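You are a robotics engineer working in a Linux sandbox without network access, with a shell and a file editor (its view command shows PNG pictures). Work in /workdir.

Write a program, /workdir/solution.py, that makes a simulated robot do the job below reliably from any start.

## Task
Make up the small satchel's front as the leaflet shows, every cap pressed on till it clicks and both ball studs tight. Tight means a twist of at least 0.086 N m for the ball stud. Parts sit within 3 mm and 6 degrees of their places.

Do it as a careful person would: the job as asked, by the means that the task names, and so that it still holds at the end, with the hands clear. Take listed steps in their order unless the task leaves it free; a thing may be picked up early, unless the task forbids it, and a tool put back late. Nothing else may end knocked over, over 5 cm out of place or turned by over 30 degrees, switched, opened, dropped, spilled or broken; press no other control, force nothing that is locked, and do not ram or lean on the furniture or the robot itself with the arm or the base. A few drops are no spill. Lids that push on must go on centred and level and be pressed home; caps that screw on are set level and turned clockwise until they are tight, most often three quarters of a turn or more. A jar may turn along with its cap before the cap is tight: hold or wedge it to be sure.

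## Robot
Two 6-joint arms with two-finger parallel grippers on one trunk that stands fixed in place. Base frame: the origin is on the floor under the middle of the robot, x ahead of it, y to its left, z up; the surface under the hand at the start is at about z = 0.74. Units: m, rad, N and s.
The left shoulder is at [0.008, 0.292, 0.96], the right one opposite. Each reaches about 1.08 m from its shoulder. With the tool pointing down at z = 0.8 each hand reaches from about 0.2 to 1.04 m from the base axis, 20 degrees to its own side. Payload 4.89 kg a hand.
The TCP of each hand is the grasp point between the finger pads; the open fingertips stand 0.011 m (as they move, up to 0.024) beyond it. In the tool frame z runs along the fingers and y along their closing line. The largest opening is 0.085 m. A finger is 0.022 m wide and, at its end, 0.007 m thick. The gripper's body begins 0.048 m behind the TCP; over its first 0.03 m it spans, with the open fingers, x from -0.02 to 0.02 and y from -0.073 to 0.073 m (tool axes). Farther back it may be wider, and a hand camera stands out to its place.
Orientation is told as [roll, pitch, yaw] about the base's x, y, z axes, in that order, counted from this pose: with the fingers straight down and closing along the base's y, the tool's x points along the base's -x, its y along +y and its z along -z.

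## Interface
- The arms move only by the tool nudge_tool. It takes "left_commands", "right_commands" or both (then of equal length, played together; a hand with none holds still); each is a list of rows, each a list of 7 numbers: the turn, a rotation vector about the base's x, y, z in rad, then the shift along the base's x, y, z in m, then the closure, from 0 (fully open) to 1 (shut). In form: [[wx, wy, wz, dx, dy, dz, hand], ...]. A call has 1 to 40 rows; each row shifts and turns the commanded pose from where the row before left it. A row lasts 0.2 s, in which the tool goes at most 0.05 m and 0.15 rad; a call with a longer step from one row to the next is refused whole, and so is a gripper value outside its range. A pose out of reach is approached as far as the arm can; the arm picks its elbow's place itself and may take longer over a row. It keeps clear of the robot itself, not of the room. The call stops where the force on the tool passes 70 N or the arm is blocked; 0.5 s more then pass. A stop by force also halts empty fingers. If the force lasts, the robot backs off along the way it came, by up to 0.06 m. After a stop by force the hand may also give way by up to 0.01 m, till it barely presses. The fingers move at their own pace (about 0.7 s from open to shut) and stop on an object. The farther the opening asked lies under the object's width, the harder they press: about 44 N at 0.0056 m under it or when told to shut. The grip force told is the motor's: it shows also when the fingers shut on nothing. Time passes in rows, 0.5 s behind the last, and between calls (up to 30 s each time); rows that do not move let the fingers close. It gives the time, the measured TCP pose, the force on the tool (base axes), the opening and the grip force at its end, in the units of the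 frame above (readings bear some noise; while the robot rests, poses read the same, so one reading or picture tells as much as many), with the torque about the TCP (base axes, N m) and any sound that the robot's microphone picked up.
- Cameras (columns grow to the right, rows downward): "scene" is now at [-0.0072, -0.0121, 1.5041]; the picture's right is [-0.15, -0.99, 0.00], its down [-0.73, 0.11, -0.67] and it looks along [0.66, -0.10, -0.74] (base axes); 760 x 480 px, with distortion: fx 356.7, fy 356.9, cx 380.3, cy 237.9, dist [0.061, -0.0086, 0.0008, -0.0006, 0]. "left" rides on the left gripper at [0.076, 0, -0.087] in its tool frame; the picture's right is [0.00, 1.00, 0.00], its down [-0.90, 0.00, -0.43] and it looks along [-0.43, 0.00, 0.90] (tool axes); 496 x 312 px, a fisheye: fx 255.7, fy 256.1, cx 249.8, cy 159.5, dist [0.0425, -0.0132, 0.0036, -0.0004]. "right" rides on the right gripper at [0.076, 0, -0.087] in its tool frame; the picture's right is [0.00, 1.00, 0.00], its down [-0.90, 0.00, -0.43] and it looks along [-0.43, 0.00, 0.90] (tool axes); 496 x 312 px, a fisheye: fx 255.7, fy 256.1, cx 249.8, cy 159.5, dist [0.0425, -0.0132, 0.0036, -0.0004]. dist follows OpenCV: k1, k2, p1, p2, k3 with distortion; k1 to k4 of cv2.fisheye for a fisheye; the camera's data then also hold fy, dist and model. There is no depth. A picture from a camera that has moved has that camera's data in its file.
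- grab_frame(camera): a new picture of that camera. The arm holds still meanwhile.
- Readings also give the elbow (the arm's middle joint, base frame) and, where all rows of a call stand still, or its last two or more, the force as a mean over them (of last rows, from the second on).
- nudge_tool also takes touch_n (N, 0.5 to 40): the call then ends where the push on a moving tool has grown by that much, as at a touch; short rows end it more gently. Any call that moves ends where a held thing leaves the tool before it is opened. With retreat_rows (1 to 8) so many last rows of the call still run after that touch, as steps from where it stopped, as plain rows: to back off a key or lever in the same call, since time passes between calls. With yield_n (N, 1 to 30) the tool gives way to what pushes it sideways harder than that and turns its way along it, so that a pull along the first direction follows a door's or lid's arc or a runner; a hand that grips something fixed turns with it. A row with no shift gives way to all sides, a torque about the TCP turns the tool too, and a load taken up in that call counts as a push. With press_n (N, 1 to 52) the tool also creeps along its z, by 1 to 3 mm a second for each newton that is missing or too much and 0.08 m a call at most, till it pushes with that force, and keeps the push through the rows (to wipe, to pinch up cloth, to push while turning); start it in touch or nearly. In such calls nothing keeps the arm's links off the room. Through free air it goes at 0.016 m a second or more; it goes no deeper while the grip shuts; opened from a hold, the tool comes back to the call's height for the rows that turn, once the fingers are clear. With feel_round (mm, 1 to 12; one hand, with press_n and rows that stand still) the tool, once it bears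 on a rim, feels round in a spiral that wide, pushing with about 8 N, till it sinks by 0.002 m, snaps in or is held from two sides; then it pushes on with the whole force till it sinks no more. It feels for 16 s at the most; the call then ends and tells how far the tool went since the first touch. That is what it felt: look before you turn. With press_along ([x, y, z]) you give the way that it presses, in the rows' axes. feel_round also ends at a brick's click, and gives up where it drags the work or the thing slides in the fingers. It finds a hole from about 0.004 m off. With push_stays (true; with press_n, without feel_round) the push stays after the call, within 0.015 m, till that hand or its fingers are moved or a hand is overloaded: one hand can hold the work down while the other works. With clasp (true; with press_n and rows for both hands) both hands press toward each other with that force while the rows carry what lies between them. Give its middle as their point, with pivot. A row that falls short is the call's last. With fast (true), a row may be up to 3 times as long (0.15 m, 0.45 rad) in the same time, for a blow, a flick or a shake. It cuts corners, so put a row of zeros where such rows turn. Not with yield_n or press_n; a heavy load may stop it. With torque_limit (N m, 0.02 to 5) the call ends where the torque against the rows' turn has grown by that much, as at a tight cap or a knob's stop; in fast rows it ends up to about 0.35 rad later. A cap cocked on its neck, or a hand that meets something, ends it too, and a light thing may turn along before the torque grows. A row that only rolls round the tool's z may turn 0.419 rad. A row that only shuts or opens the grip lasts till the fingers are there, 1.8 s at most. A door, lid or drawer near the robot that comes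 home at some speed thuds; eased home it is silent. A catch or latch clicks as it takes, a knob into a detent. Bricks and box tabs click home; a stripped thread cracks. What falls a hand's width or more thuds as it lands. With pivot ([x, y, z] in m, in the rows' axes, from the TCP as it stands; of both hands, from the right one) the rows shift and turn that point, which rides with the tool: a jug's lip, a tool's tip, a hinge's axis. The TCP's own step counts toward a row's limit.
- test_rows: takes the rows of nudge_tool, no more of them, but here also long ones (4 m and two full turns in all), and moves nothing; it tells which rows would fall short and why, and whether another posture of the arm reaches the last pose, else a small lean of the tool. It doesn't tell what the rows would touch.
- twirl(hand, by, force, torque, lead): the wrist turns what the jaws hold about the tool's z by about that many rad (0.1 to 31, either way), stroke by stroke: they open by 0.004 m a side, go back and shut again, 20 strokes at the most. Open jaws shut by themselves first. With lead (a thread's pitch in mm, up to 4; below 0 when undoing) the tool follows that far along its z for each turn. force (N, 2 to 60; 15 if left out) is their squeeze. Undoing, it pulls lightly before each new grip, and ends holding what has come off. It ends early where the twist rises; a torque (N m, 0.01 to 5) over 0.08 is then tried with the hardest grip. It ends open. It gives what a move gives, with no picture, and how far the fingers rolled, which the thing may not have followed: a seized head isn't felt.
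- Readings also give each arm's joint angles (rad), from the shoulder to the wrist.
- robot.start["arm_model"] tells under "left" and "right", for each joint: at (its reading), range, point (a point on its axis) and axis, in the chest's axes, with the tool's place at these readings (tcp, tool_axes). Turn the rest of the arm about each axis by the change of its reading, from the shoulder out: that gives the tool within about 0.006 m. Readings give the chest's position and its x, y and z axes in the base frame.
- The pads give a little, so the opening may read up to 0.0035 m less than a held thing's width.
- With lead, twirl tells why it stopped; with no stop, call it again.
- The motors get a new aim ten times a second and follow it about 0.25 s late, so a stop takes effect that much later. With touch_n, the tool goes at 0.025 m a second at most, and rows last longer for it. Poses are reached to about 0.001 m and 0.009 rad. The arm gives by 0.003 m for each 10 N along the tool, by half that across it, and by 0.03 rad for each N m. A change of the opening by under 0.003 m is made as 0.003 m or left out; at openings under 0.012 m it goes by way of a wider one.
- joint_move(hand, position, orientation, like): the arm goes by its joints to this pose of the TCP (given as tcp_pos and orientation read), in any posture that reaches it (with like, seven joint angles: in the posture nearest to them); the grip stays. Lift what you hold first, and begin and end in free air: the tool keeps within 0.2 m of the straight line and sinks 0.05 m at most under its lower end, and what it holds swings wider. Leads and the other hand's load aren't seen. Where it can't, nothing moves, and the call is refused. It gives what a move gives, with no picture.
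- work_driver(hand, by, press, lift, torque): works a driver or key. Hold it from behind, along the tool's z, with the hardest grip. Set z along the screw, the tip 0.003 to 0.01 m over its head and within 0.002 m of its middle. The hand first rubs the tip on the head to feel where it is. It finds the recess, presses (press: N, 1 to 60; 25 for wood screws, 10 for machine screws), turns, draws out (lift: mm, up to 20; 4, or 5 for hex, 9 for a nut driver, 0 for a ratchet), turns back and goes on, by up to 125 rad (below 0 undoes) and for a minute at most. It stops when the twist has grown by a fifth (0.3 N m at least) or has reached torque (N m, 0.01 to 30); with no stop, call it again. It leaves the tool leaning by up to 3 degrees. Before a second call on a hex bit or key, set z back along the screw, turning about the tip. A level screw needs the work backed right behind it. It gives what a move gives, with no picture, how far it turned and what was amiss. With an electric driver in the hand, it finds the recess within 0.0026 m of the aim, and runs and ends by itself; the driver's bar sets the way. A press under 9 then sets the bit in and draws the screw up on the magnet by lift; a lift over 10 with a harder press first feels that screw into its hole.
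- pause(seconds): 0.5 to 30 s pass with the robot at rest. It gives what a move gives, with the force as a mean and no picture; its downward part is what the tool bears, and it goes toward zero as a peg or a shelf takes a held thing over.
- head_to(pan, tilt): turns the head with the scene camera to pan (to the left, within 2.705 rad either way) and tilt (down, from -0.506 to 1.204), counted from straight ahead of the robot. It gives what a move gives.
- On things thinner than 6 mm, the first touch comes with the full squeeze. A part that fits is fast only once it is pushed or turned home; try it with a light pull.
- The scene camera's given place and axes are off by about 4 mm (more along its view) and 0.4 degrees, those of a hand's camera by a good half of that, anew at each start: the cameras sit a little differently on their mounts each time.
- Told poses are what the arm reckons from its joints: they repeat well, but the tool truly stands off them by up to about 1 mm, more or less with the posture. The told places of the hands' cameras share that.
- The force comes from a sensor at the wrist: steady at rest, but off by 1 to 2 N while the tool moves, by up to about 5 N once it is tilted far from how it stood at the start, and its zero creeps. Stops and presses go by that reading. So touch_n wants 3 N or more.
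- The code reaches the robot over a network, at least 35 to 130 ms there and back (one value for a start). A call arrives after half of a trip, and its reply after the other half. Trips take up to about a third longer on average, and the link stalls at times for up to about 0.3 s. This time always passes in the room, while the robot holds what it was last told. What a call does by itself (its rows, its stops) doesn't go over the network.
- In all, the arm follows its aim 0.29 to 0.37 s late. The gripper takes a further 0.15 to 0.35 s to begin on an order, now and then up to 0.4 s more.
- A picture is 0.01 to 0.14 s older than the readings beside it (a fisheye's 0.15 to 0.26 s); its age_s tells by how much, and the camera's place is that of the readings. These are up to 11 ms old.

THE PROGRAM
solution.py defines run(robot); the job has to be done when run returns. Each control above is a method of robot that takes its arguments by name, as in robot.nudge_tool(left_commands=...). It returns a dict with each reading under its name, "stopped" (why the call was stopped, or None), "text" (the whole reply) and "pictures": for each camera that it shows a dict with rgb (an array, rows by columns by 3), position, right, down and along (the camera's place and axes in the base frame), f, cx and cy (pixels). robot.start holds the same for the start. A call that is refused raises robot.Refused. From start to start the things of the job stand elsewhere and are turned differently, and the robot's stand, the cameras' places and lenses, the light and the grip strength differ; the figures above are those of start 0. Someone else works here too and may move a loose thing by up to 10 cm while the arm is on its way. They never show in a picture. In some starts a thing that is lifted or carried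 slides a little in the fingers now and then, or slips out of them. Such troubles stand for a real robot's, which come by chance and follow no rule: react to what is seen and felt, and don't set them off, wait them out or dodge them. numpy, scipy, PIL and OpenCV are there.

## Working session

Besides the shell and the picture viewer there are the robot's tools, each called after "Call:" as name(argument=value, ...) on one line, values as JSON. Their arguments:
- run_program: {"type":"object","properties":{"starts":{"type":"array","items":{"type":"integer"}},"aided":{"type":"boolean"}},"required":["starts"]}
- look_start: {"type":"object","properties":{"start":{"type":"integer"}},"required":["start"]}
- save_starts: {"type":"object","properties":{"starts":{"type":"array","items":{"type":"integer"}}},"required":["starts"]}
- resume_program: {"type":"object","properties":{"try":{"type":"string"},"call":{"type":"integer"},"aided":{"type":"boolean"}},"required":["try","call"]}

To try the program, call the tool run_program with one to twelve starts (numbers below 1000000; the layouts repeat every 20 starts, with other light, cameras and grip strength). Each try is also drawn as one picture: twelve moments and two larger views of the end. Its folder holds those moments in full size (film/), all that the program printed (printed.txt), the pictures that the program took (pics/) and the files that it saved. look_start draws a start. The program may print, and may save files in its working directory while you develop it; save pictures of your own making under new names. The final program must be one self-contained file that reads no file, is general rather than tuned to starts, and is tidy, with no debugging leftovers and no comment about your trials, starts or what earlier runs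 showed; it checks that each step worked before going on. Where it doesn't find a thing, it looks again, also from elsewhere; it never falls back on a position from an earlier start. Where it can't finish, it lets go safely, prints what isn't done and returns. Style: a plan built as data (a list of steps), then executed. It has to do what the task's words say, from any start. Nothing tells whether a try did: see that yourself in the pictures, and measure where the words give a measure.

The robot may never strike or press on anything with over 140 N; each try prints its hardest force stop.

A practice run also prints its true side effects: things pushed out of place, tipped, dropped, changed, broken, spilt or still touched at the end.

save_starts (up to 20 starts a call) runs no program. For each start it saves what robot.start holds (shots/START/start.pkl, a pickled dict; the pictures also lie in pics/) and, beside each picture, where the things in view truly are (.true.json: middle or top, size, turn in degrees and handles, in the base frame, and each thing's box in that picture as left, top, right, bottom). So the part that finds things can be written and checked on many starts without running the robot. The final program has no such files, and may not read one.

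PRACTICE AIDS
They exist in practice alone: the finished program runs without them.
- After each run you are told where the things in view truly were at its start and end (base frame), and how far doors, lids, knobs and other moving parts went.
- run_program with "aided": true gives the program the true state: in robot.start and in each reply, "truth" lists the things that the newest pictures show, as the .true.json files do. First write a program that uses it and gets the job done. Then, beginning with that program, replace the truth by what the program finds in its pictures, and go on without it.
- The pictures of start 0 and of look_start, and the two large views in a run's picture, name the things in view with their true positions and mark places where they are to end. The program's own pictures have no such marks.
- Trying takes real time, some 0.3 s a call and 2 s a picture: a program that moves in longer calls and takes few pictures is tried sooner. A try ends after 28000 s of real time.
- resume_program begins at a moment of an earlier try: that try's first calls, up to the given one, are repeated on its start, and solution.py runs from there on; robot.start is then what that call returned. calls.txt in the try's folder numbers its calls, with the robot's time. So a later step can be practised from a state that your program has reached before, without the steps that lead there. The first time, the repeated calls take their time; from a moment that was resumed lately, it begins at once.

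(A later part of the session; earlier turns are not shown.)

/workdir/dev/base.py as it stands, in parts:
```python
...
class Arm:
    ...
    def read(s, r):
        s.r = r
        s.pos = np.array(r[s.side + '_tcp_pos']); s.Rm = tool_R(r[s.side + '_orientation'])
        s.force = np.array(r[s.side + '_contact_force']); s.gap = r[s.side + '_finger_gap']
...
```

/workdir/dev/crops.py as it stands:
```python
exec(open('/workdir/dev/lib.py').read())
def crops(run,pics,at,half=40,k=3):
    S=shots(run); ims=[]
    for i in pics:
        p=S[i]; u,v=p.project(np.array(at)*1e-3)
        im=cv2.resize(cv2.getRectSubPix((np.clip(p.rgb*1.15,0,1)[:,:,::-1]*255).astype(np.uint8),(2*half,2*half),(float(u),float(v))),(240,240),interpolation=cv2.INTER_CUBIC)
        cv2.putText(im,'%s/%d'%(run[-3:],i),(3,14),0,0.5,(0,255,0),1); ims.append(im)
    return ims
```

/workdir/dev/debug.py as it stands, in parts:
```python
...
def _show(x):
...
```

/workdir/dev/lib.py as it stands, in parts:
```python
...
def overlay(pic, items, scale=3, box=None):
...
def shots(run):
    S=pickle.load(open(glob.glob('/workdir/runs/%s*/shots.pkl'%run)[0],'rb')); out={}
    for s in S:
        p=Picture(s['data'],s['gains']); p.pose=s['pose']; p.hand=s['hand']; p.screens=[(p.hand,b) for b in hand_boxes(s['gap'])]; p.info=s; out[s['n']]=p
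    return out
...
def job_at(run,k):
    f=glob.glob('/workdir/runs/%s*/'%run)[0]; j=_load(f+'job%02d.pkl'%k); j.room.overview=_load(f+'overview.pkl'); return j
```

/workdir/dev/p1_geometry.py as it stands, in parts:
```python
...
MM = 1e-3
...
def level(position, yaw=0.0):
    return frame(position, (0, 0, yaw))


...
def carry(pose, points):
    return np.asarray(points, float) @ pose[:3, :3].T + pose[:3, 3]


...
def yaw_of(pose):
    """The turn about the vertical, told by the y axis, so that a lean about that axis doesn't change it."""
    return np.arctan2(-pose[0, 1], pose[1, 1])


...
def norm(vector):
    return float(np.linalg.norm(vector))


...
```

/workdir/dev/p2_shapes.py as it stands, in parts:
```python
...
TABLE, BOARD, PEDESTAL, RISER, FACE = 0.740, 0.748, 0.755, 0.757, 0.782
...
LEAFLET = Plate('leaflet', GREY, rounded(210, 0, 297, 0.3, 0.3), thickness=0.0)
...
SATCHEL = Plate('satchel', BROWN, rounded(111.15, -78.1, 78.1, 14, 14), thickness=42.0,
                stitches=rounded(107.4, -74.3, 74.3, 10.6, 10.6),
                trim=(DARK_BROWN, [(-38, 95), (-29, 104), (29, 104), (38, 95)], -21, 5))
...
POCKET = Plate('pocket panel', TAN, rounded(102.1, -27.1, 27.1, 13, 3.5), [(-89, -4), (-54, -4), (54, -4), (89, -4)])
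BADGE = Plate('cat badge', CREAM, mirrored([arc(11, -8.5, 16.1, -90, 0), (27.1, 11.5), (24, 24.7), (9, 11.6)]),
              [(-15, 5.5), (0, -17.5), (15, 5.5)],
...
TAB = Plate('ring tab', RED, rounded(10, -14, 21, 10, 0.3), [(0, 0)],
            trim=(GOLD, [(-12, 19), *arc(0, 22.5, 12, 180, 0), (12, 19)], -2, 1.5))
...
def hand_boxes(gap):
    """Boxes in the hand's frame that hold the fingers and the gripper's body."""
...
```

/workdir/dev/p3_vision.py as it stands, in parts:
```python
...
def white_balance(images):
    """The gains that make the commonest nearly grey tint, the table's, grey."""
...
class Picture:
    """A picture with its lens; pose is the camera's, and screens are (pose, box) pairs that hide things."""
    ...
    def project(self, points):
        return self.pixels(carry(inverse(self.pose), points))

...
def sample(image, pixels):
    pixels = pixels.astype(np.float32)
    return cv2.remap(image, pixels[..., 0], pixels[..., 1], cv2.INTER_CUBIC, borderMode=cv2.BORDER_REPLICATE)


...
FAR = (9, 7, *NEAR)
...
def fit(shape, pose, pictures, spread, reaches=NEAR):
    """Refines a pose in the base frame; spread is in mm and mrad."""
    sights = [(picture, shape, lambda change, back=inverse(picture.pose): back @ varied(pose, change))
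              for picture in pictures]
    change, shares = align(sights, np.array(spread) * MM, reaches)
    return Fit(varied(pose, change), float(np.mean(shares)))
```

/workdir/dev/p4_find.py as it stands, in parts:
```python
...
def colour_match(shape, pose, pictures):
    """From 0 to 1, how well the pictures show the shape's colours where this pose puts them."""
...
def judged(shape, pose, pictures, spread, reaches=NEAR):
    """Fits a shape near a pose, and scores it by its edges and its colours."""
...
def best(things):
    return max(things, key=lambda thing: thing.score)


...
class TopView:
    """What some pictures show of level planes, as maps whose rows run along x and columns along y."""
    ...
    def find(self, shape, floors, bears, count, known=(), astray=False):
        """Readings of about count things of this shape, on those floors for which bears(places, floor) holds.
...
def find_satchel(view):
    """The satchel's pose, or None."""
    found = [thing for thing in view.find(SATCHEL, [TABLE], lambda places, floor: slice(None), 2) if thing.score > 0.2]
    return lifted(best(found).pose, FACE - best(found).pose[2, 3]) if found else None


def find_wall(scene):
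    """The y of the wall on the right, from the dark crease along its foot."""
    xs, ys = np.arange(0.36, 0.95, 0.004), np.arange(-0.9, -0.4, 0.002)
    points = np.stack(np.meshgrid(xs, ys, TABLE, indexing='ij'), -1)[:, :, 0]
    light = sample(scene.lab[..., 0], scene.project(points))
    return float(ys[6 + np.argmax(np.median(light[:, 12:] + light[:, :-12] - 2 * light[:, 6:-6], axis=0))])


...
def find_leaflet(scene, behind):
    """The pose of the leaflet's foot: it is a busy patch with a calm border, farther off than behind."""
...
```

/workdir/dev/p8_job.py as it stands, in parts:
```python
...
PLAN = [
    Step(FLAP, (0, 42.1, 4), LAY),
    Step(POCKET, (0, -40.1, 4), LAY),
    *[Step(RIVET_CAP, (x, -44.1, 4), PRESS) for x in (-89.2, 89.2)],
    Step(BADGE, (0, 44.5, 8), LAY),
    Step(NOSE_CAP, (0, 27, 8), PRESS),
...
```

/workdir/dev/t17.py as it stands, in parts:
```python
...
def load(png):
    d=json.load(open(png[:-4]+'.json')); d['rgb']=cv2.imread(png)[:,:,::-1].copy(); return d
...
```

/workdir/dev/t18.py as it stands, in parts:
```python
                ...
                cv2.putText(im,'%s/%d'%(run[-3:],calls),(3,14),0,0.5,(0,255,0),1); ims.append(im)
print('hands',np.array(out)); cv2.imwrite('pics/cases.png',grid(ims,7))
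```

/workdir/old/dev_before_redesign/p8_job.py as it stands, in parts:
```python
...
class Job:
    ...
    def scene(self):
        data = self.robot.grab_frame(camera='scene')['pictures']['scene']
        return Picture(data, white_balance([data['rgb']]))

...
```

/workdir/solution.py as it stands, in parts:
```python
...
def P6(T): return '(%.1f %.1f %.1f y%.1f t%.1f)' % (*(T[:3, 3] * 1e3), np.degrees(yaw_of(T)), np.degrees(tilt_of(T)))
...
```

```bash
cd /workdir; export OMP_NUM_THREADS=1 OPENBLAS_NUM_THREADS=1; cat > /tmp/a.py <<'E'
exec(open('/workdir/dev/crops.py').read())
S=shots('022_start117'); j=job_at('022_start117',12); T=j.room.satchel@PLAN[10].seat
for n in sorted(S):
    if n>25 and norm(S[n].pose[:2,3]-T[:2,3])<0.2:
        r=best([judged(TAB,T@level((0,0,0),a),[S[n]],[2,2,1,0,0,100]) for a in (0,-0.15)])
        if r.score>0.3: print(n,S[n].info['call'],'%.1f s%.2f'%(np.degrees(yaw_of(r.pose)),r.score),end='; ')
print()
L=pickle.load(open('runs/022_start115/shots.pkl','rb')); P=[]
for s in L[:3]:
    p=Picture(s['data'],s['gains']); p.pose=s['pose']; p.screens=[(s['hand'],b) for b in hand_boxes(s['gap'])]; P.append(p)
v=TopView(P,(0.758,-0.042),0.22); f=v.find(SATCHEL,[TABLE],lambda p,f:slice(None),2)
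for t in f: print(_show(t),colour_match(SATCHEL,t.pose,P))
print(L[0]['gains'],len(L)); T0=level((0.758,-0.059,FACE),np.radians(-87))
for p in P: print(np.median(sample(p.tint,p.project(carry(T0,SATCHEL.inner))[None])[0],0), fit(SATCHEL,T0,[p],[8,8,3,0,0,40],FAR).share)
cv2.imwrite('pics/cases.png',np.vstack([np.hstack([(np.clip(p.rgb,0,1)[:,:,::-1]*255).astype(np.uint8) for p in P])[:,:1440],np.hstack(crops('022_start117',[26,43,75,76,77,77],T[:3,3]*1e3,60))]))
E
python3 /tmp/a.py; tail -12 runs/022_start117/log.txt | cut -c1-160
```

```text
26 84 -89.3 s0.72; 27 86 -89.7 s0.74; 28 94 -89.1 s0.66; 29 96 -89.4 s0.66; 30 98 -89.3 s0.78; 31 100 -89.7 s0.83; 32 102 -89.3 s0.74; 34 106 -90.4 s0.66; 35 116 -98.5 s0.61; 36 118 -97.9 s0.80; 37 120 -98.4 s0.76; 38 122 -97.8 s0.71; 40 126 -98.1 s0.77; 
[ 280  670.6 p76]    judged in check_load rivet cap(833.8 38.8 801.5 y1.4 t0.0) s0.58 col 1.00 d [ 0.27 -0.    0.44  0.   -0.   -0.  ]
[ 280  670.6 p76]   =check_load gap 13.6 grip 22 load (0.4 -0.1 -24.3 y0.3 t0.5)
[ 280  670.6 p76]   =check_satchel True (788.4 -52.1 782.0 y-88.6 t0.0)
[ 286  680.9 p76]   =feel 2.4 xy [-0.26 -0.23] F[ 0.5 -0.1  1.3] (4,)
[ 287  683.6 p76]      > nudge_tool ['heard: snap'] stopped in row 11 (left hand): the force on the tool changed by as much as was asked; the commanded pose now
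[ 287  683.6 p76]  =feel 12.1 xy [0.6 0.4] F[-0.1  0.   1.1] (15, 0.0012)
[ 288  685.1 p76]  =set_gap asked 19.6 gap 19.6 grip 0 F[-0.5 -0.3 -0.3]
[ 289  686.7 p76]  press_home rivet cap(834.4 38.3 790.0 y-88.6 t0.0) s1.00
[ 289  686.7 p76]  confirm press the rivet cap at (-89.2, 48.1) mm
[ 290  686.7 p77]   =check_satchel True (788.9 -52.1 782.0 y-88.6 t0.0)
[ 290  686.7 p77]   judged in confirm rivet cap(834.6 38.3 790.5 y-88.6 t0.0) s0.62 col 1.00 d [-0.21  0.01  0.51 -0.   -0.   -0.  ]
[ 291  690.9 p77]  END cpu 223 real 1348Traceback (most recent call last):
  File "/tmp/a.py", line 11, in <module>
    v=TopView(P,(0.758,-0.042),0.22); f=v.find(SATCHEL,[TABLE],lambda p,f:slice(None),2)
                                        ~~~~~~^^^^^^^^^^^^^^^^^^^^^^^^^^^^^^^^^^^^^^^^^^
  File "/workdir/dev/p4_find.py", line 194, in find
    guesses = [guess for floor in floors for guess in self.guesses(shape, tilt, floor, bears, 0.45 - astray / 10)]
                                                      ~~~~~~~~~~~~^^^^^^^^^^^^^^^^^^^^^^^^^^^^^^^^^^^^^^^^^^^^^^^
  File "/workdir/dev/p4_find.py", line 160, in guesses
    tinted = self.coloured(colour, height).astype(np.float32)
             ~~~~~~~~~~~~~^^^^^^^^^^^^^^^^
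  File "/workdir/dev/p4_find.py", line 149, in coloured
    return np.sum(weights * likeness(tints, colour), 0)
                            ~~~~~~~~^^^^^^^^^^^^^^^
  File "/workdir/dev/p3_vision.py", line 13, in likeness
    return np.prod(np.clip(0.5 + np.minimum(tints[..., 2:] - low, high - tints[..., :2]) / 0.06, 0, 1), axis=-1)
                                            ~~~~~~~~~~~~~~~^~~~~
ValueError: operands could not be broadcast together with shapes (0,) (2,) 
```

View /workdir/pics/cases.png

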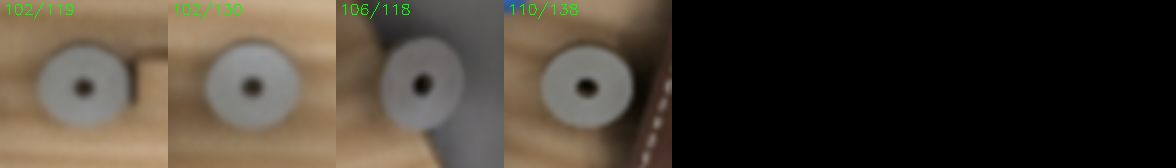

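```bash
cd /workdir; export OMP_NUM_THREADS=1 OPENBLAS_NUM_THREADS=1; cat > /tmp/a.py <<'E'
exec(open('/workdir/dev/crops.py').read())
def load(png):
    d=json.load(open(png[:-4]+'.json')); d['rgb']=cv2.imread(png)[:,:,::-1].copy(); return d
d=load(sorted(glob.glob('runs/022_start115/pics/*scene.png'))[1]); v=TopView([Picture(d,white_balance([d['rgb']]))],(0.7,0),(0.42,0.72),3*MM)
for t in v.find(SATCHEL,[TABLE],lambda p,f:slice(None),2): print(_show(t))
s=find_satchel(v); L=find_leaflet(v.pictures[0],s[:3,3]); print(P6(L), find_wall(Picture(load('runs/022_start115/pics/000_scene.png'))))
cv2.imwrite('pics/cases.png',overlay(v.pictures[0],[(SATCHEL,s),(LEAFLET,L)],2)[100:700,300:1300])
for sh in pickle.load(open('runs/022_start114/shots.pkl','rb')):
    T=sh['truth'] or []; T=T['things'] if isinstance(T,dict) else T
    for t in T:
        if t['name']=='cat badge' and sh['call']>28: print(sh['call'],np.round(np.array(t['centre'][:2])*1e3),end=' ')
E
python3 /tmp/a.py; echo; awk '/^\[ *(4[6-9]|5[0-9]) /' runs/022_start114/log.txt | grep -v "^ " | cut -c1-150 | head -8;  awk '/^\[ *(17[0-9]|18[0-8]) /' runs/022_start118/log.txt | sed 's/ d \[.*//' | cut -c1-140 | tail -12
```

```text
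satchel(591.0 231.7 779.7 y76.6 t0.0) s0.16
satchel(429.6 233.5 782.7 y179.9 t0.0) s0.15
satchel(955.1 -100.3 781.6 y-100.5 t0.0) s0.24
satchel(682.4 207.7 783.3 y-106.0 t0.0) s0.08
(1009.4 92.0 744.0 y-114.8 t60.0) -0.5639999999999997
30 [712. 118.] 39 [712. 118.] 41 [712. 118.] 43 [712. 118.] 45 [712. 118.] 47 [712. 118.] 49 [712. 118.] 51 [712. 118.] 58 [712. 118.] 63 [712. 118.] 66 [712. 118.] 76 [731. 134.] 78 [731. 134.] 80 [731. 134.] 82 [731. 134.] 84 [731. 134.] 86 [731. 134.] 89 [731. 134.] 96 [731. 134.] 101 [731. 134.] 103 [731. 134.] 112 [731. 134.] 114 [731. 134.] 116 [731. 134.] 118 [731. 134.] 120 [731. 134.] 122 [731. 134.] 125 [731. 134.] 132 [731. 134.] 142 [731. 134.] 
[  49  144.3 p20]    =strays cpu 89
[  49  144.3 p20]  ====== 1 lay the pocket panel at (0, -40.1) mm cpu 89 real 529
[  49  144.3 p20]  =choose Move right pocket panel(519.2 113.0 761.0 y-88.3 t0.0) s0.67 c0.6 hand(519.2 113.0 776.6 y-88.3 t0.0) -> (575.0 -153.3 801.
[  49  144.3 p20]  pick Move right pocket panel(519.2 113.0 761.0 y-88.3 t0.0) s0.67 c0.6 hand(519.2 113.0 776.6 y-88.3 t0.0) -> (575.0 -153.3 801.6 y
[  51  156.1 p21]   judged in pick pocket panel(518.9 113.7 761.1 y-88.4 t0.0) s0.78 col 1.00 d [-0.24  0.65  0.14  0.    0.   -1.76]
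[  53  159.8 p21]   =feel -0.1 xy [-0.03 -0.34] F[ 0.8 -0.5  0.2] (4,)
[  54  161.4 p21]   =set_gap asked 49.7 gap 54.1 grip 18 F[ 0.8 -0.9  0.5]
[  55  163.1 p21]  put_on lay the pocket panel at (0, -40.1) mm (0.0 -40.1 4.0 y0.0 t0.0)
[ 183  494.9 p60]    judged in check_load pocket panel(621.8 -198.4 806.7 y-9.3 t0.7) s0.77 col 1.00
[ 183  494.9 p60]   =check_load gap 53.9 grip 17 load (69.8 -0.1 -15.5 y-0.1 t0.4)
[ 183  494.9 p60]   =check_satchel True (628.2 -157.1 782.0 y-9.1 t0.0)
[ 185  500.3 p60]       > nudge_tool [] stopped in row 12 (right hand): the force on the tool passed its limit at 70 N (the readings are fro
[ 185  500.3 p60]   =feel 1.2 xy [0.32 0.5 ] F[-0.3 -0.2  0.2] (4,)
[ 186  501.6 p60]  =set_gap asked 59.9 gap 60.3 grip 0 F[-0.5  0.   0.2]
[ 187  503.1 p60]  confirm lay the pocket panel at (0, -40.1) mm
[ 188  503.1 p61]   =check_satchel True (627.9 -157.5 782.0 y-9.2 t0.0)
[ 188  503.1 p61]   judged in confirm pocket panel(621.7 -196.9 786.4 y-9.2 t0.4) s0.83 col 1.00
[ 188  503.1 p61]  ====== 8 lay the closing strap at (-54.1, -2) mm cpu 223 real 1215
[ 188  503.1 p61]  =choose Move right closing strap(659.5 -404.0 761.0 y-78.3 t0.0) s0.65 c0.3 hand(661.5 -403.6 780.4 y11.7 t0.0) -> (574.5
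[ 188  503.1 p61]  pick Move right closing strap(659.5 -404.0 761.0 y-78.3 t0.0) s0.65 c0.3 hand(661.5 -403.6 780.4 y11.7 t0.0) -> (574.5 -1
```

View /workdir/pics/cases.png

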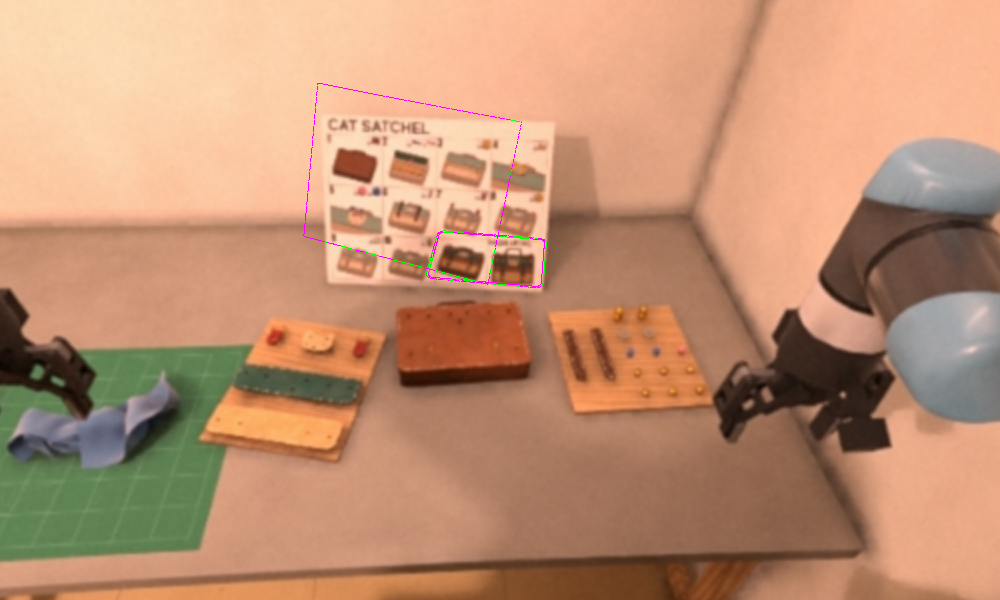

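```bash
cd /workdir; wc -l dev/p*_*.py; cat dev/p1_*.py dev/p2_*.py
```

```text
   96 dev/p1_geometry.py
  256 dev/p2_shapes.py
  165 dev/p3_vision.py
  250 dev/p4_find.py
  135 dev/p5_hand.py
  192 dev/p6_room.py
  259 dev/p7_plan.py
  467 dev/p8_job.py
 1820 total
import re
from collections import Counter
from contextlib import suppress
from copy import copy
from dataclasses import dataclass
from functools import lru_cache

import cv2
import numpy as np
from scipy.spatial.transform import Rotation

MM = 1e-3
UP = np.array([0.0, 0.0, 1.0])


# ---------------------------------------------------------------- poses

def frame(position=(0, 0, 0), turn=(0, 0, 0)):
    """A 4 x 4 pose from a position and a rotation vector."""
    pose = np.eye(4)
    pose[:3, :3] = cv2.Rodrigues(np.array(turn, float))[0]
    pose[:3, 3] = position
    return pose


def level(position, yaw=0.0):
    return frame(position, (0, 0, yaw))


def inverse(pose):
    return np.linalg.inv(pose)


def carry(pose, points):
    return np.asarray(points, float) @ pose[:3, :3].T + pose[:3, 3]


def shifted(pose, by):
    return frame(by) @ pose


def lifted(pose, height):
    return shifted(pose, (0, 0, height))


def varied(pose, change):
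    """The pose shifted by change[:3] and turned in place by change[3:], in the outer axes."""
    result = frame(turn=change[3:6]) @ pose
    result[:3, 3] = pose[:3, 3] + change[:3]
    return result


def difference(pose, start):
    """The change that takes start to pose; the counterpart of varied."""
    turn = Rotation.from_matrix(pose[:3, :3] @ start[:3, :3].T).as_rotvec()
    return np.r_[pose[:3, 3] - start[:3, 3], turn]


def yaw_of(pose):
    """The turn about the vertical, told by the y axis, so that a lean about that axis doesn't change it."""
    return np.arctan2(-pose[0, 1], pose[1, 1])


def glide(start, end, step, turn):
    """Even steps from one pose to another, with the yaw and the lean changing apart."""
    ends = np.array([np.r_[pose[:3, 3], yaw_of(pose), difference(pose, level((0, 0, 0), yaw_of(pose)))[3:]
                           @ level((0, 0, 0), yaw_of(pose))[:3, :3]] for pose in (start, end)])
    change = ends[1] - ends[0]
    count = max(1, int(np.ceil(max(norm(change[:3]) / step, norm(change[3:]) / turn))))
    return [level(at[:3], at[3]) @ frame(turn=at[4:]) for at in np.linspace(*ends, count + 1)[1:]]


def tilt_of(pose):
    return np.arccos(np.clip(pose[2, 2], -1, 1))


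def leaning(degrees):
    return frame(turn=(0, np.radians(degrees), 0))


def wrap(angle):
    return (angle + np.pi) % (2 * np.pi) - np.pi


def norm(vector):
    return float(np.linalg.norm(vector))


def unit(vectors):
    return vectors / (np.linalg.norm(vectors, axis=-1, keepdims=True) + 1e-12)


def lattice(low, high, spacing):
    """Evenly spaced points that fill a box, its faces included."""
    axes = [np.linspace(a, b, 1 + int(np.ceil((b - a) / spacing))) for a, b in zip(low, high)]
    return np.stack(np.meshgrid(*axes, indexing='ij'), -1).reshape(-1, len(axes))


# ---------------------------------------------------------------- shapes (drawn in mm)

STEP, LIGHT_LINE, DARK_LINE = 0, 1, -1
HOLE_RADIUS = 2.5

# Heights of the surfaces that things rest on.
TABLE, BOARD, PEDESTAL, RISER, FACE = 0.740, 0.748, 0.755, 0.757, 0.782

# A colour is a range of log(red / green) and a range of log(blue / green), after white balance.
GREY = (-0.08, 0.08), (-0.11, 0.10)
WOOD = (0.09, 0.27), (-0.38, -0.12)
TAN = (0.08, 0.32), (-0.47, -0.18)
SUEDE = (0.11, 0.25), (-0.33, -0.15)
CREAM = (-0.03, 0.18), (-0.35, -0.10)
BROWN = (0.27, 0.62), (-0.48, -0.16)
DARK_BROWN = (0.17, 0.50), (-0.22, 0.02)
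GREEN = (-0.75, -0.18), (-0.16, 0.14)
RED = (0.55, 1.40), (-0.25, 0.25)
GOLD = (0.03, 0.50), (-2.00, -0.42)
BLUE = (-1.00, -0.12), (0.18, 1.10)
PINK = (0.22, 0.80), (0.03, 0.40)


def arc(x, y, radius, start, end):
    angles = np.radians(np.linspace(start, end, 2 + int(abs(end - start) / 12)))
    return np.c_[x + radius * np.cos(angles), y + radius * np.sin(angles)]


def mirrored(right_half):
    """A closed anticlockwise outline from its right half, given from the bottom up."""
    half = np.vstack(right_half).astype(float)
    return np.vstack([half, half[::-1] * (-1, 1), half[:1]])


def rounded(half_width, bottom, top, bottom_radius, top_radius):
    return mirrored([arc(half_width - bottom_radius, bottom + bottom_radius, bottom_radius, -90, 0),
                     arc(half_width - top_radius, top - top_radius, top_radius, 0, 90)])


def raised(line, height):
    """Points in m from a flat line and its height, both in mm."""
    return np.c_[line, np.full(len(line), height)] * MM


def along(line, spacing):
    """Evenly spaced points on a line of points, and the line's direction at each."""
    run = np.r_[0, np.cumsum(np.linalg.norm(np.diff(line, axis=0), axis=1))]
    count = max(2, int(round(run[-1] / spacing)))
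    places = (np.arange(count) + 0.5) * run[-1] / count

    def at(offset):
        return np.stack([np.interp(places + offset, run, column) for column in line.T], -1)

    return at(0), unit(at(0.3 * spacing) - at(-0.3 * spacing))


def contour_of(lines):
    """Points, directions and kinds from (line in m, spacing in mm, kind of edge) entries."""
    pieces = []
    for line, spacing, kind in lines:
        points, directions = along(line, spacing * MM)
        pieces.append((points, directions, np.full(len(points), kind)))
    return [np.concatenate(column) for column in zip(*pieces)]


class Shape:
    """blocks are sets of points whose hulls hold the shape, and stand is the height at which it is laid out.

    tilts are those at which it can lie. To right it, it may be let go at a tilt up to tipping, from as high as fall.
    """

    def __init__(self, name, colour, blocks, box, stand, tilts, tipping, fall):
        self.name, self.colour, self.blocks, self.points = name, colour, blocks, np.vstack(blocks)
        self.box, self.reach = np.array([box.min(0), box.max(0)]), norm(np.ptp(box, axis=0)) / 2
        self.stand, self.tilts, self.tipping, self.fall = stand, tilts, np.radians(tipping), fall * MM

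    def rest(self, tilt=0):
        """Its pose when it lies at this tilt on a floor at height 0."""
        return lifted(leaning(tilt), -carry(leaning(tilt), self.points)[:, 2].min())


class Plate(Shape):
    """A flat part with its origin on its face and a plain back; y points to the satchel's handle."""

    def __init__(self, name, colour, outline, holes=(), stitches=None, marks=(), thickness=4.0, trim=None):
        self.height, holes = thickness * MM, np.reshape(holes, (-1, 2))
        spacing = np.clip(np.ptp(outline, axis=0).max() / 80, 0.9, 2.2)
        top, bottom = ([(raised(outline, z), spacing, STEP)]
                       + [(raised(arc(x, y, HOLE_RADIUS, 0, 360), z), 1.0, STEP) for x, y in holes]
                       for z in (0, -thickness))
        top += [(raised(mark, 0), 1.5, DARK_LINE) for mark in marks]
        if stitches is not None:
            top.append((raised(stitches, 0), 0.6 * spacing, LIGHT_LINE))
        self.from_above = contour_of(top), contour_of(bottom[:1])
        self.from_below = contour_of(bottom), contour_of(top[:1])
        self.inner = raised([spot for spot in lattice(outline.min(0), outline.max(0), 3 * spacing)
                             if cv2.pointPolygonTest(outline.astype(np.float32), tuple(spot), True) > 4.5
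                             and np.all(np.linalg.norm(holes - spot, axis=1) > 5)], 0)
        self.trim, blocks = [], [np.vstack([raised(outline, 0), raised(outline, -thickness)])]
        if trim:
            trim_colour, line, height, radius = trim
            self.trim = [(trim_colour, along(raised(line, height), 2 * MM)[0])]
            blocks.append(np.vstack([raised(arc(x, y, radius, 0, 360), height + radius) for x, y in line]))
        super().__init__(name, colour, blocks, blocks[0], RISER, (0, 180), 72, 30)

    def spots(self, pose):
        """(colour, points) pairs for the side that is up."""
        return [(self.colour, self.inner) if pose[2, 2] > 0 else (SUEDE, self.inner - UP * self.height), *self.trim]

    def contour(self, eye):
        """What a camera at eye (in the part's frame) sees of the edges."""
        near, far = self.from_above if eye[2] > -self.height else self.from_below
        facing = np.sum(np.cross(far[1], UP) * unit(eye - far[0]), axis=1) > 0.3
        facing &= self.height < 10 * MM
        return [np.concatenate([one, other[facing]]) for one, other in zip(near, far)]


class Turned(Shape):
    """A round part with its origin in the middle of its foot, made of convex (radius, height) profiles.

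    A bore goes through it; a socket opens in its foot only.
    """

    def __init__(self, name, colour, profiles, tilts, tipping, fall, bore=None, socket=None):
        self.bore, self.socket = bore, socket
        self.radius, self.height = np.vstack(profiles).max(0) * MM
        ring = unit(along(arc(0, 0, 1, 0, 360), 0.1)[0])
        bodies = [np.vstack([raised(radius * ring, height) for radius, height in profile]) for profile in profiles]
        self.inner = np.vstack([0.6 * body[::7] + 0.4 * body.mean(0) for body in bodies])
        if bore:
            self.inner = raised(0.65 * self.radius / MM * ring[::3], self.height / MM)
        super().__init__(name, colour, bodies, np.vstack(bodies), PEDESTAL, tilts, tipping, fall)

    def spots(self, pose):
        return [(self.colour, self.inner)]

    def contour(self, eye):
        """The silhouette from eye (in the part's frame), and the rims of a flat face."""
        sight = unit(UP * self.height / 2 - eye)
        axes = np.linalg.svd(sight[None])[2][1:]

        def flat(points):
            return ((points - eye) @ axes.T * norm(eye) / ((points - eye) @ sight)[:, None] / MM).astype(np.float32)

        rims = [body[cv2.convexHull(flat(body), returnPoints=False)[:, 0]] for body in self.blocks]
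        pieces = []
        for rim in rims:
            points, directions, kinds = contour_of([(np.vstack([rim, rim[:1]]), 0.7, STEP)])
            free = np.ones(len(points), bool)
            for hull in (flat(other) for other in rims if other is not rim):
                free &= [cv2.pointPolygonTest(hull, (float(u), float(v)), True) < -0.4 for u, v in flat(points)]
            pieces.append((points[free], directions[free], kinds[free]))
        hole = self.bore or (self.socket if sight[2] > 0.4 else None)
        if hole:
            top = self.height / MM if eye[2] > 0 else 0.0
            near = np.degrees(np.arctan2(eye[1], eye[0]))
            pieces.append(contour_of([(raised(arc(0, 0, hole, 0, 360), top), 0.6, STEP),
                                      (raised(arc(0, 0, self.radius / MM, near - 55, near + 55), top), 0.7, STEP)]))
        return [np.concatenate(column) for column in zip(*pieces)]


def domed_cap(name, colour, radius, side, height):
    angles = np.radians(np.linspace(0, 80, 7))
    dome = zip(radius * np.cos(angles), side + (height - side) * np.sin(angles) / np.sin(angles[-1]))
    return Turned(name, colour, [[(radius, 0), *dome]], (0, 90, 180), 49, 60, socket=2.2)


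LEAFLET = Plate('leaflet', GREY, rounded(210, 0, 297, 0.3, 0.3), thickness=0.0)
LEAFLET_REST = frame((0, 0, 0.004), (np.radians(60), 0, 0))
SATCHEL = Plate('satchel', BROWN, rounded(111.15, -78.1, 78.1, 14, 14), thickness=42.0,
                stitches=rounded(107.4, -74.3, 74.3, 10.6, 10.6),
                trim=(DARK_BROWN, [(-38, 95), (-29, 104), (29, 104), (38, 95)], -21, 5))
FLAP = Plate('flap panel', GREEN, rounded(105.1, -28.1, 28.1, 19, 4.5),
             [(-89, 6), (-54, 6), (-15, 8), (0, -15), (15, 8), (54, 6), (89, 6)],
             rounded(102.15, -25.05, 25.05, 16, 2.5))
POCKET = Plate('pocket panel', TAN, rounded(102.1, -27.1, 27.1, 13, 3.5), [(-89, -4), (-54, -4), (54, -4), (89, -4)])
BADGE = Plate('cat badge', CREAM, mirrored([arc(11, -8.5, 16.1, -90, 0), (27.1, 11.5), (24, 24.7), (9, 11.6)]),
              [(-15, 5.5), (0, -17.5), (15, 5.5)],
              marks=[[(side * 11.5, low), (side * 22.5, high)]
                     for side in (-1, 1) for low, high in ((-13, -7.7), (-16.3, -13.5))])
STRAP = Plate('closing strap', DARK_BROWN, mirrored([(0, -61.9), (9.5, -52.8), arc(5.5, 57.7, 4, 0, 90)]),
              [(0, -42), (0, 50)], mirrored([(0, -57.8), (6.55, -51.4), (6.55, 58.7)]))
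TAB = Plate('ring tab', RED, rounded(10, -14, 21, 10, 0.3), [(0, 0)],
            trim=(GOLD, [(-12, 19), *arc(0, 22.5, 12, 180, 0), (12, 19)], -2, 1.5))
RIVET_CAP = domed_cap('rivet cap', GOLD, 6.9, 4.2, 6.8)
EYE_CAP = domed_cap('eye cap', BLUE, 6.05, 4.3, 7.2)
NOSE_CAP = domed_cap('nose cap', PINK, 6.05, 4.3, 7.2)
CONCHO = Turned('silver concho', GREY, [[(11.1, 0), (11.1, 4)]], (0,), 45, 30, bore=2.6)
STUD = Turned('ball stud', GOLD, [[(7.9, 0), (7.9, 7.2), (5, 9.5)], arc(0, 18.2, 8.25, -70, 80)], (0, 90), 5, 3)
SATCHEL.inner = SATCHEL.inner[abs(SATCHEL.inner[:, 1]) < 10 * MM]  # the band that the panels leave bare

# The bars that the flat parts are laid out on: opposite corners in the part's frame.
RISERS = {
    FLAP: [((x - 5, -18), (x + 5, 18)) for x in (-30, 30)],
    POCKET: [((x - 5, -18), (x + 5, 18)) for x in (-30, 30)],
    BADGE: [((x - 3, -21), (x + 3, 1)) for x in (-11, 11)],
    STRAP: [((-5, y - 6), (5, y + 6)) for y in (-26, 33)],
    TAB: [((-5, -8.5), (5, 21.5))],
}

# Boxes that lie within the satchel's body and its handle's bar.
SATCHEL_BOXES = np.array([[(-107, -74, -42), (107, 74, -1.5)], [(-29, 100, -25), (29, 108, -17)]]) * MM

# The satchel's posts: x, y and height.
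POSTS = [(0, 27, 13)] + [(side * x, y, height) for side in (-1, 1) for x, y, height in (
    (15, 50, 13), (54.1, 48.1, 13), (89.2, 48.1, 13), (89.2, -44.1, 9), (54.1, -44.1, 17.5))]


# ---------------------------------------------------------------- the hand's shape
# Its frame has the origin at the TCP, z up along the fingers and y along their closing line.

FULL_GAP = 0.085
WRIST, WRIST_RADIUS = 0.242, 0.065  # how far behind the TCP the wrist's joints meet, and their size
FINGER_REACH = ([0.0, 12.3, 21.3, 29.3, 42.4, 55.3, 68.4, 85.1], [24.0, 24.1, 24.0, 23.6, 22.2, 20.0, 16.6, 10.8])
CAMERA_MOUNT = frame((-0.0757, 0, 0.087)) @ leaning(-25.51) @ np.array(
    [[0, 1, 0, 0], [1, 0, 0, 0], [0, 0, -1, 0], [0, 0, 0, 1.0]])


def finger_reach(gap):
    """How far the fingertips stand beyond the TCP at this opening."""
    return float(np.interp(gap / MM, *FINGER_REACH)) * MM


class Pads:
    """The outlines of the wide open finger pads."""

    edges = contour_of([(np.array(line) * MM, 0.6, STEP) for side in (-1, 1) for line in (
        [(-9.3, side * 43.4, -10), (-9.3, side * 48.4, -10)],
        [(-6.5, side * 42.4, -10), (8, side * 42.4, -10)],
        [(10.1, side * 42.4, -8), (10.1, side * 42.4, 15)])])

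    def contour(self, eye):
        return self.edges


def hand_boxes(gap):
    """Boxes in the hand's frame that hold the fingers and the gripper's body."""
    inner, tip = gap / 2 - 0.7 * MM, -finger_reach(gap)
    boxes = [[(-0.022, -0.075, 0.046), (0.022, 0.075, 0.12)]]
    for side in (-1, 1):
        for half, thickness, low, high in ((0.011, 0.009, tip, tip + 0.040), (0.010, 0.017, tip + 0.004, tip + 0.040),
                                           (0.019, 0.040, tip + 0.034, 0.050)):
            near, far = sorted((side * inner, side * (inner + thickness)))
            boxes.append([(-half, near, low), (half, far, high)])
    return np.array(boxes)


@lru_cache(maxsize=None)
def hand_points(gap):
    """Points that fill the fingers, the gripper, its camera and the wrist's tube."""
    fingers = [lattice(low, high, 0.004 if high[0] < 0.015 else 0.012) for low, high in hand_boxes(gap)]
    camera = carry(CAMERA_MOUNT, lattice((-0.018, -0.018, -0.030), (0.018, 0.018, 0.005), 0.012))
    tube = [raised(arc(0, 0, radius, 0, 360), height) for radius, height in ((40, 72), (42, 110), (48, 150), (50, 200))]
    return np.vstack([*fingers, camera, *tube])
```

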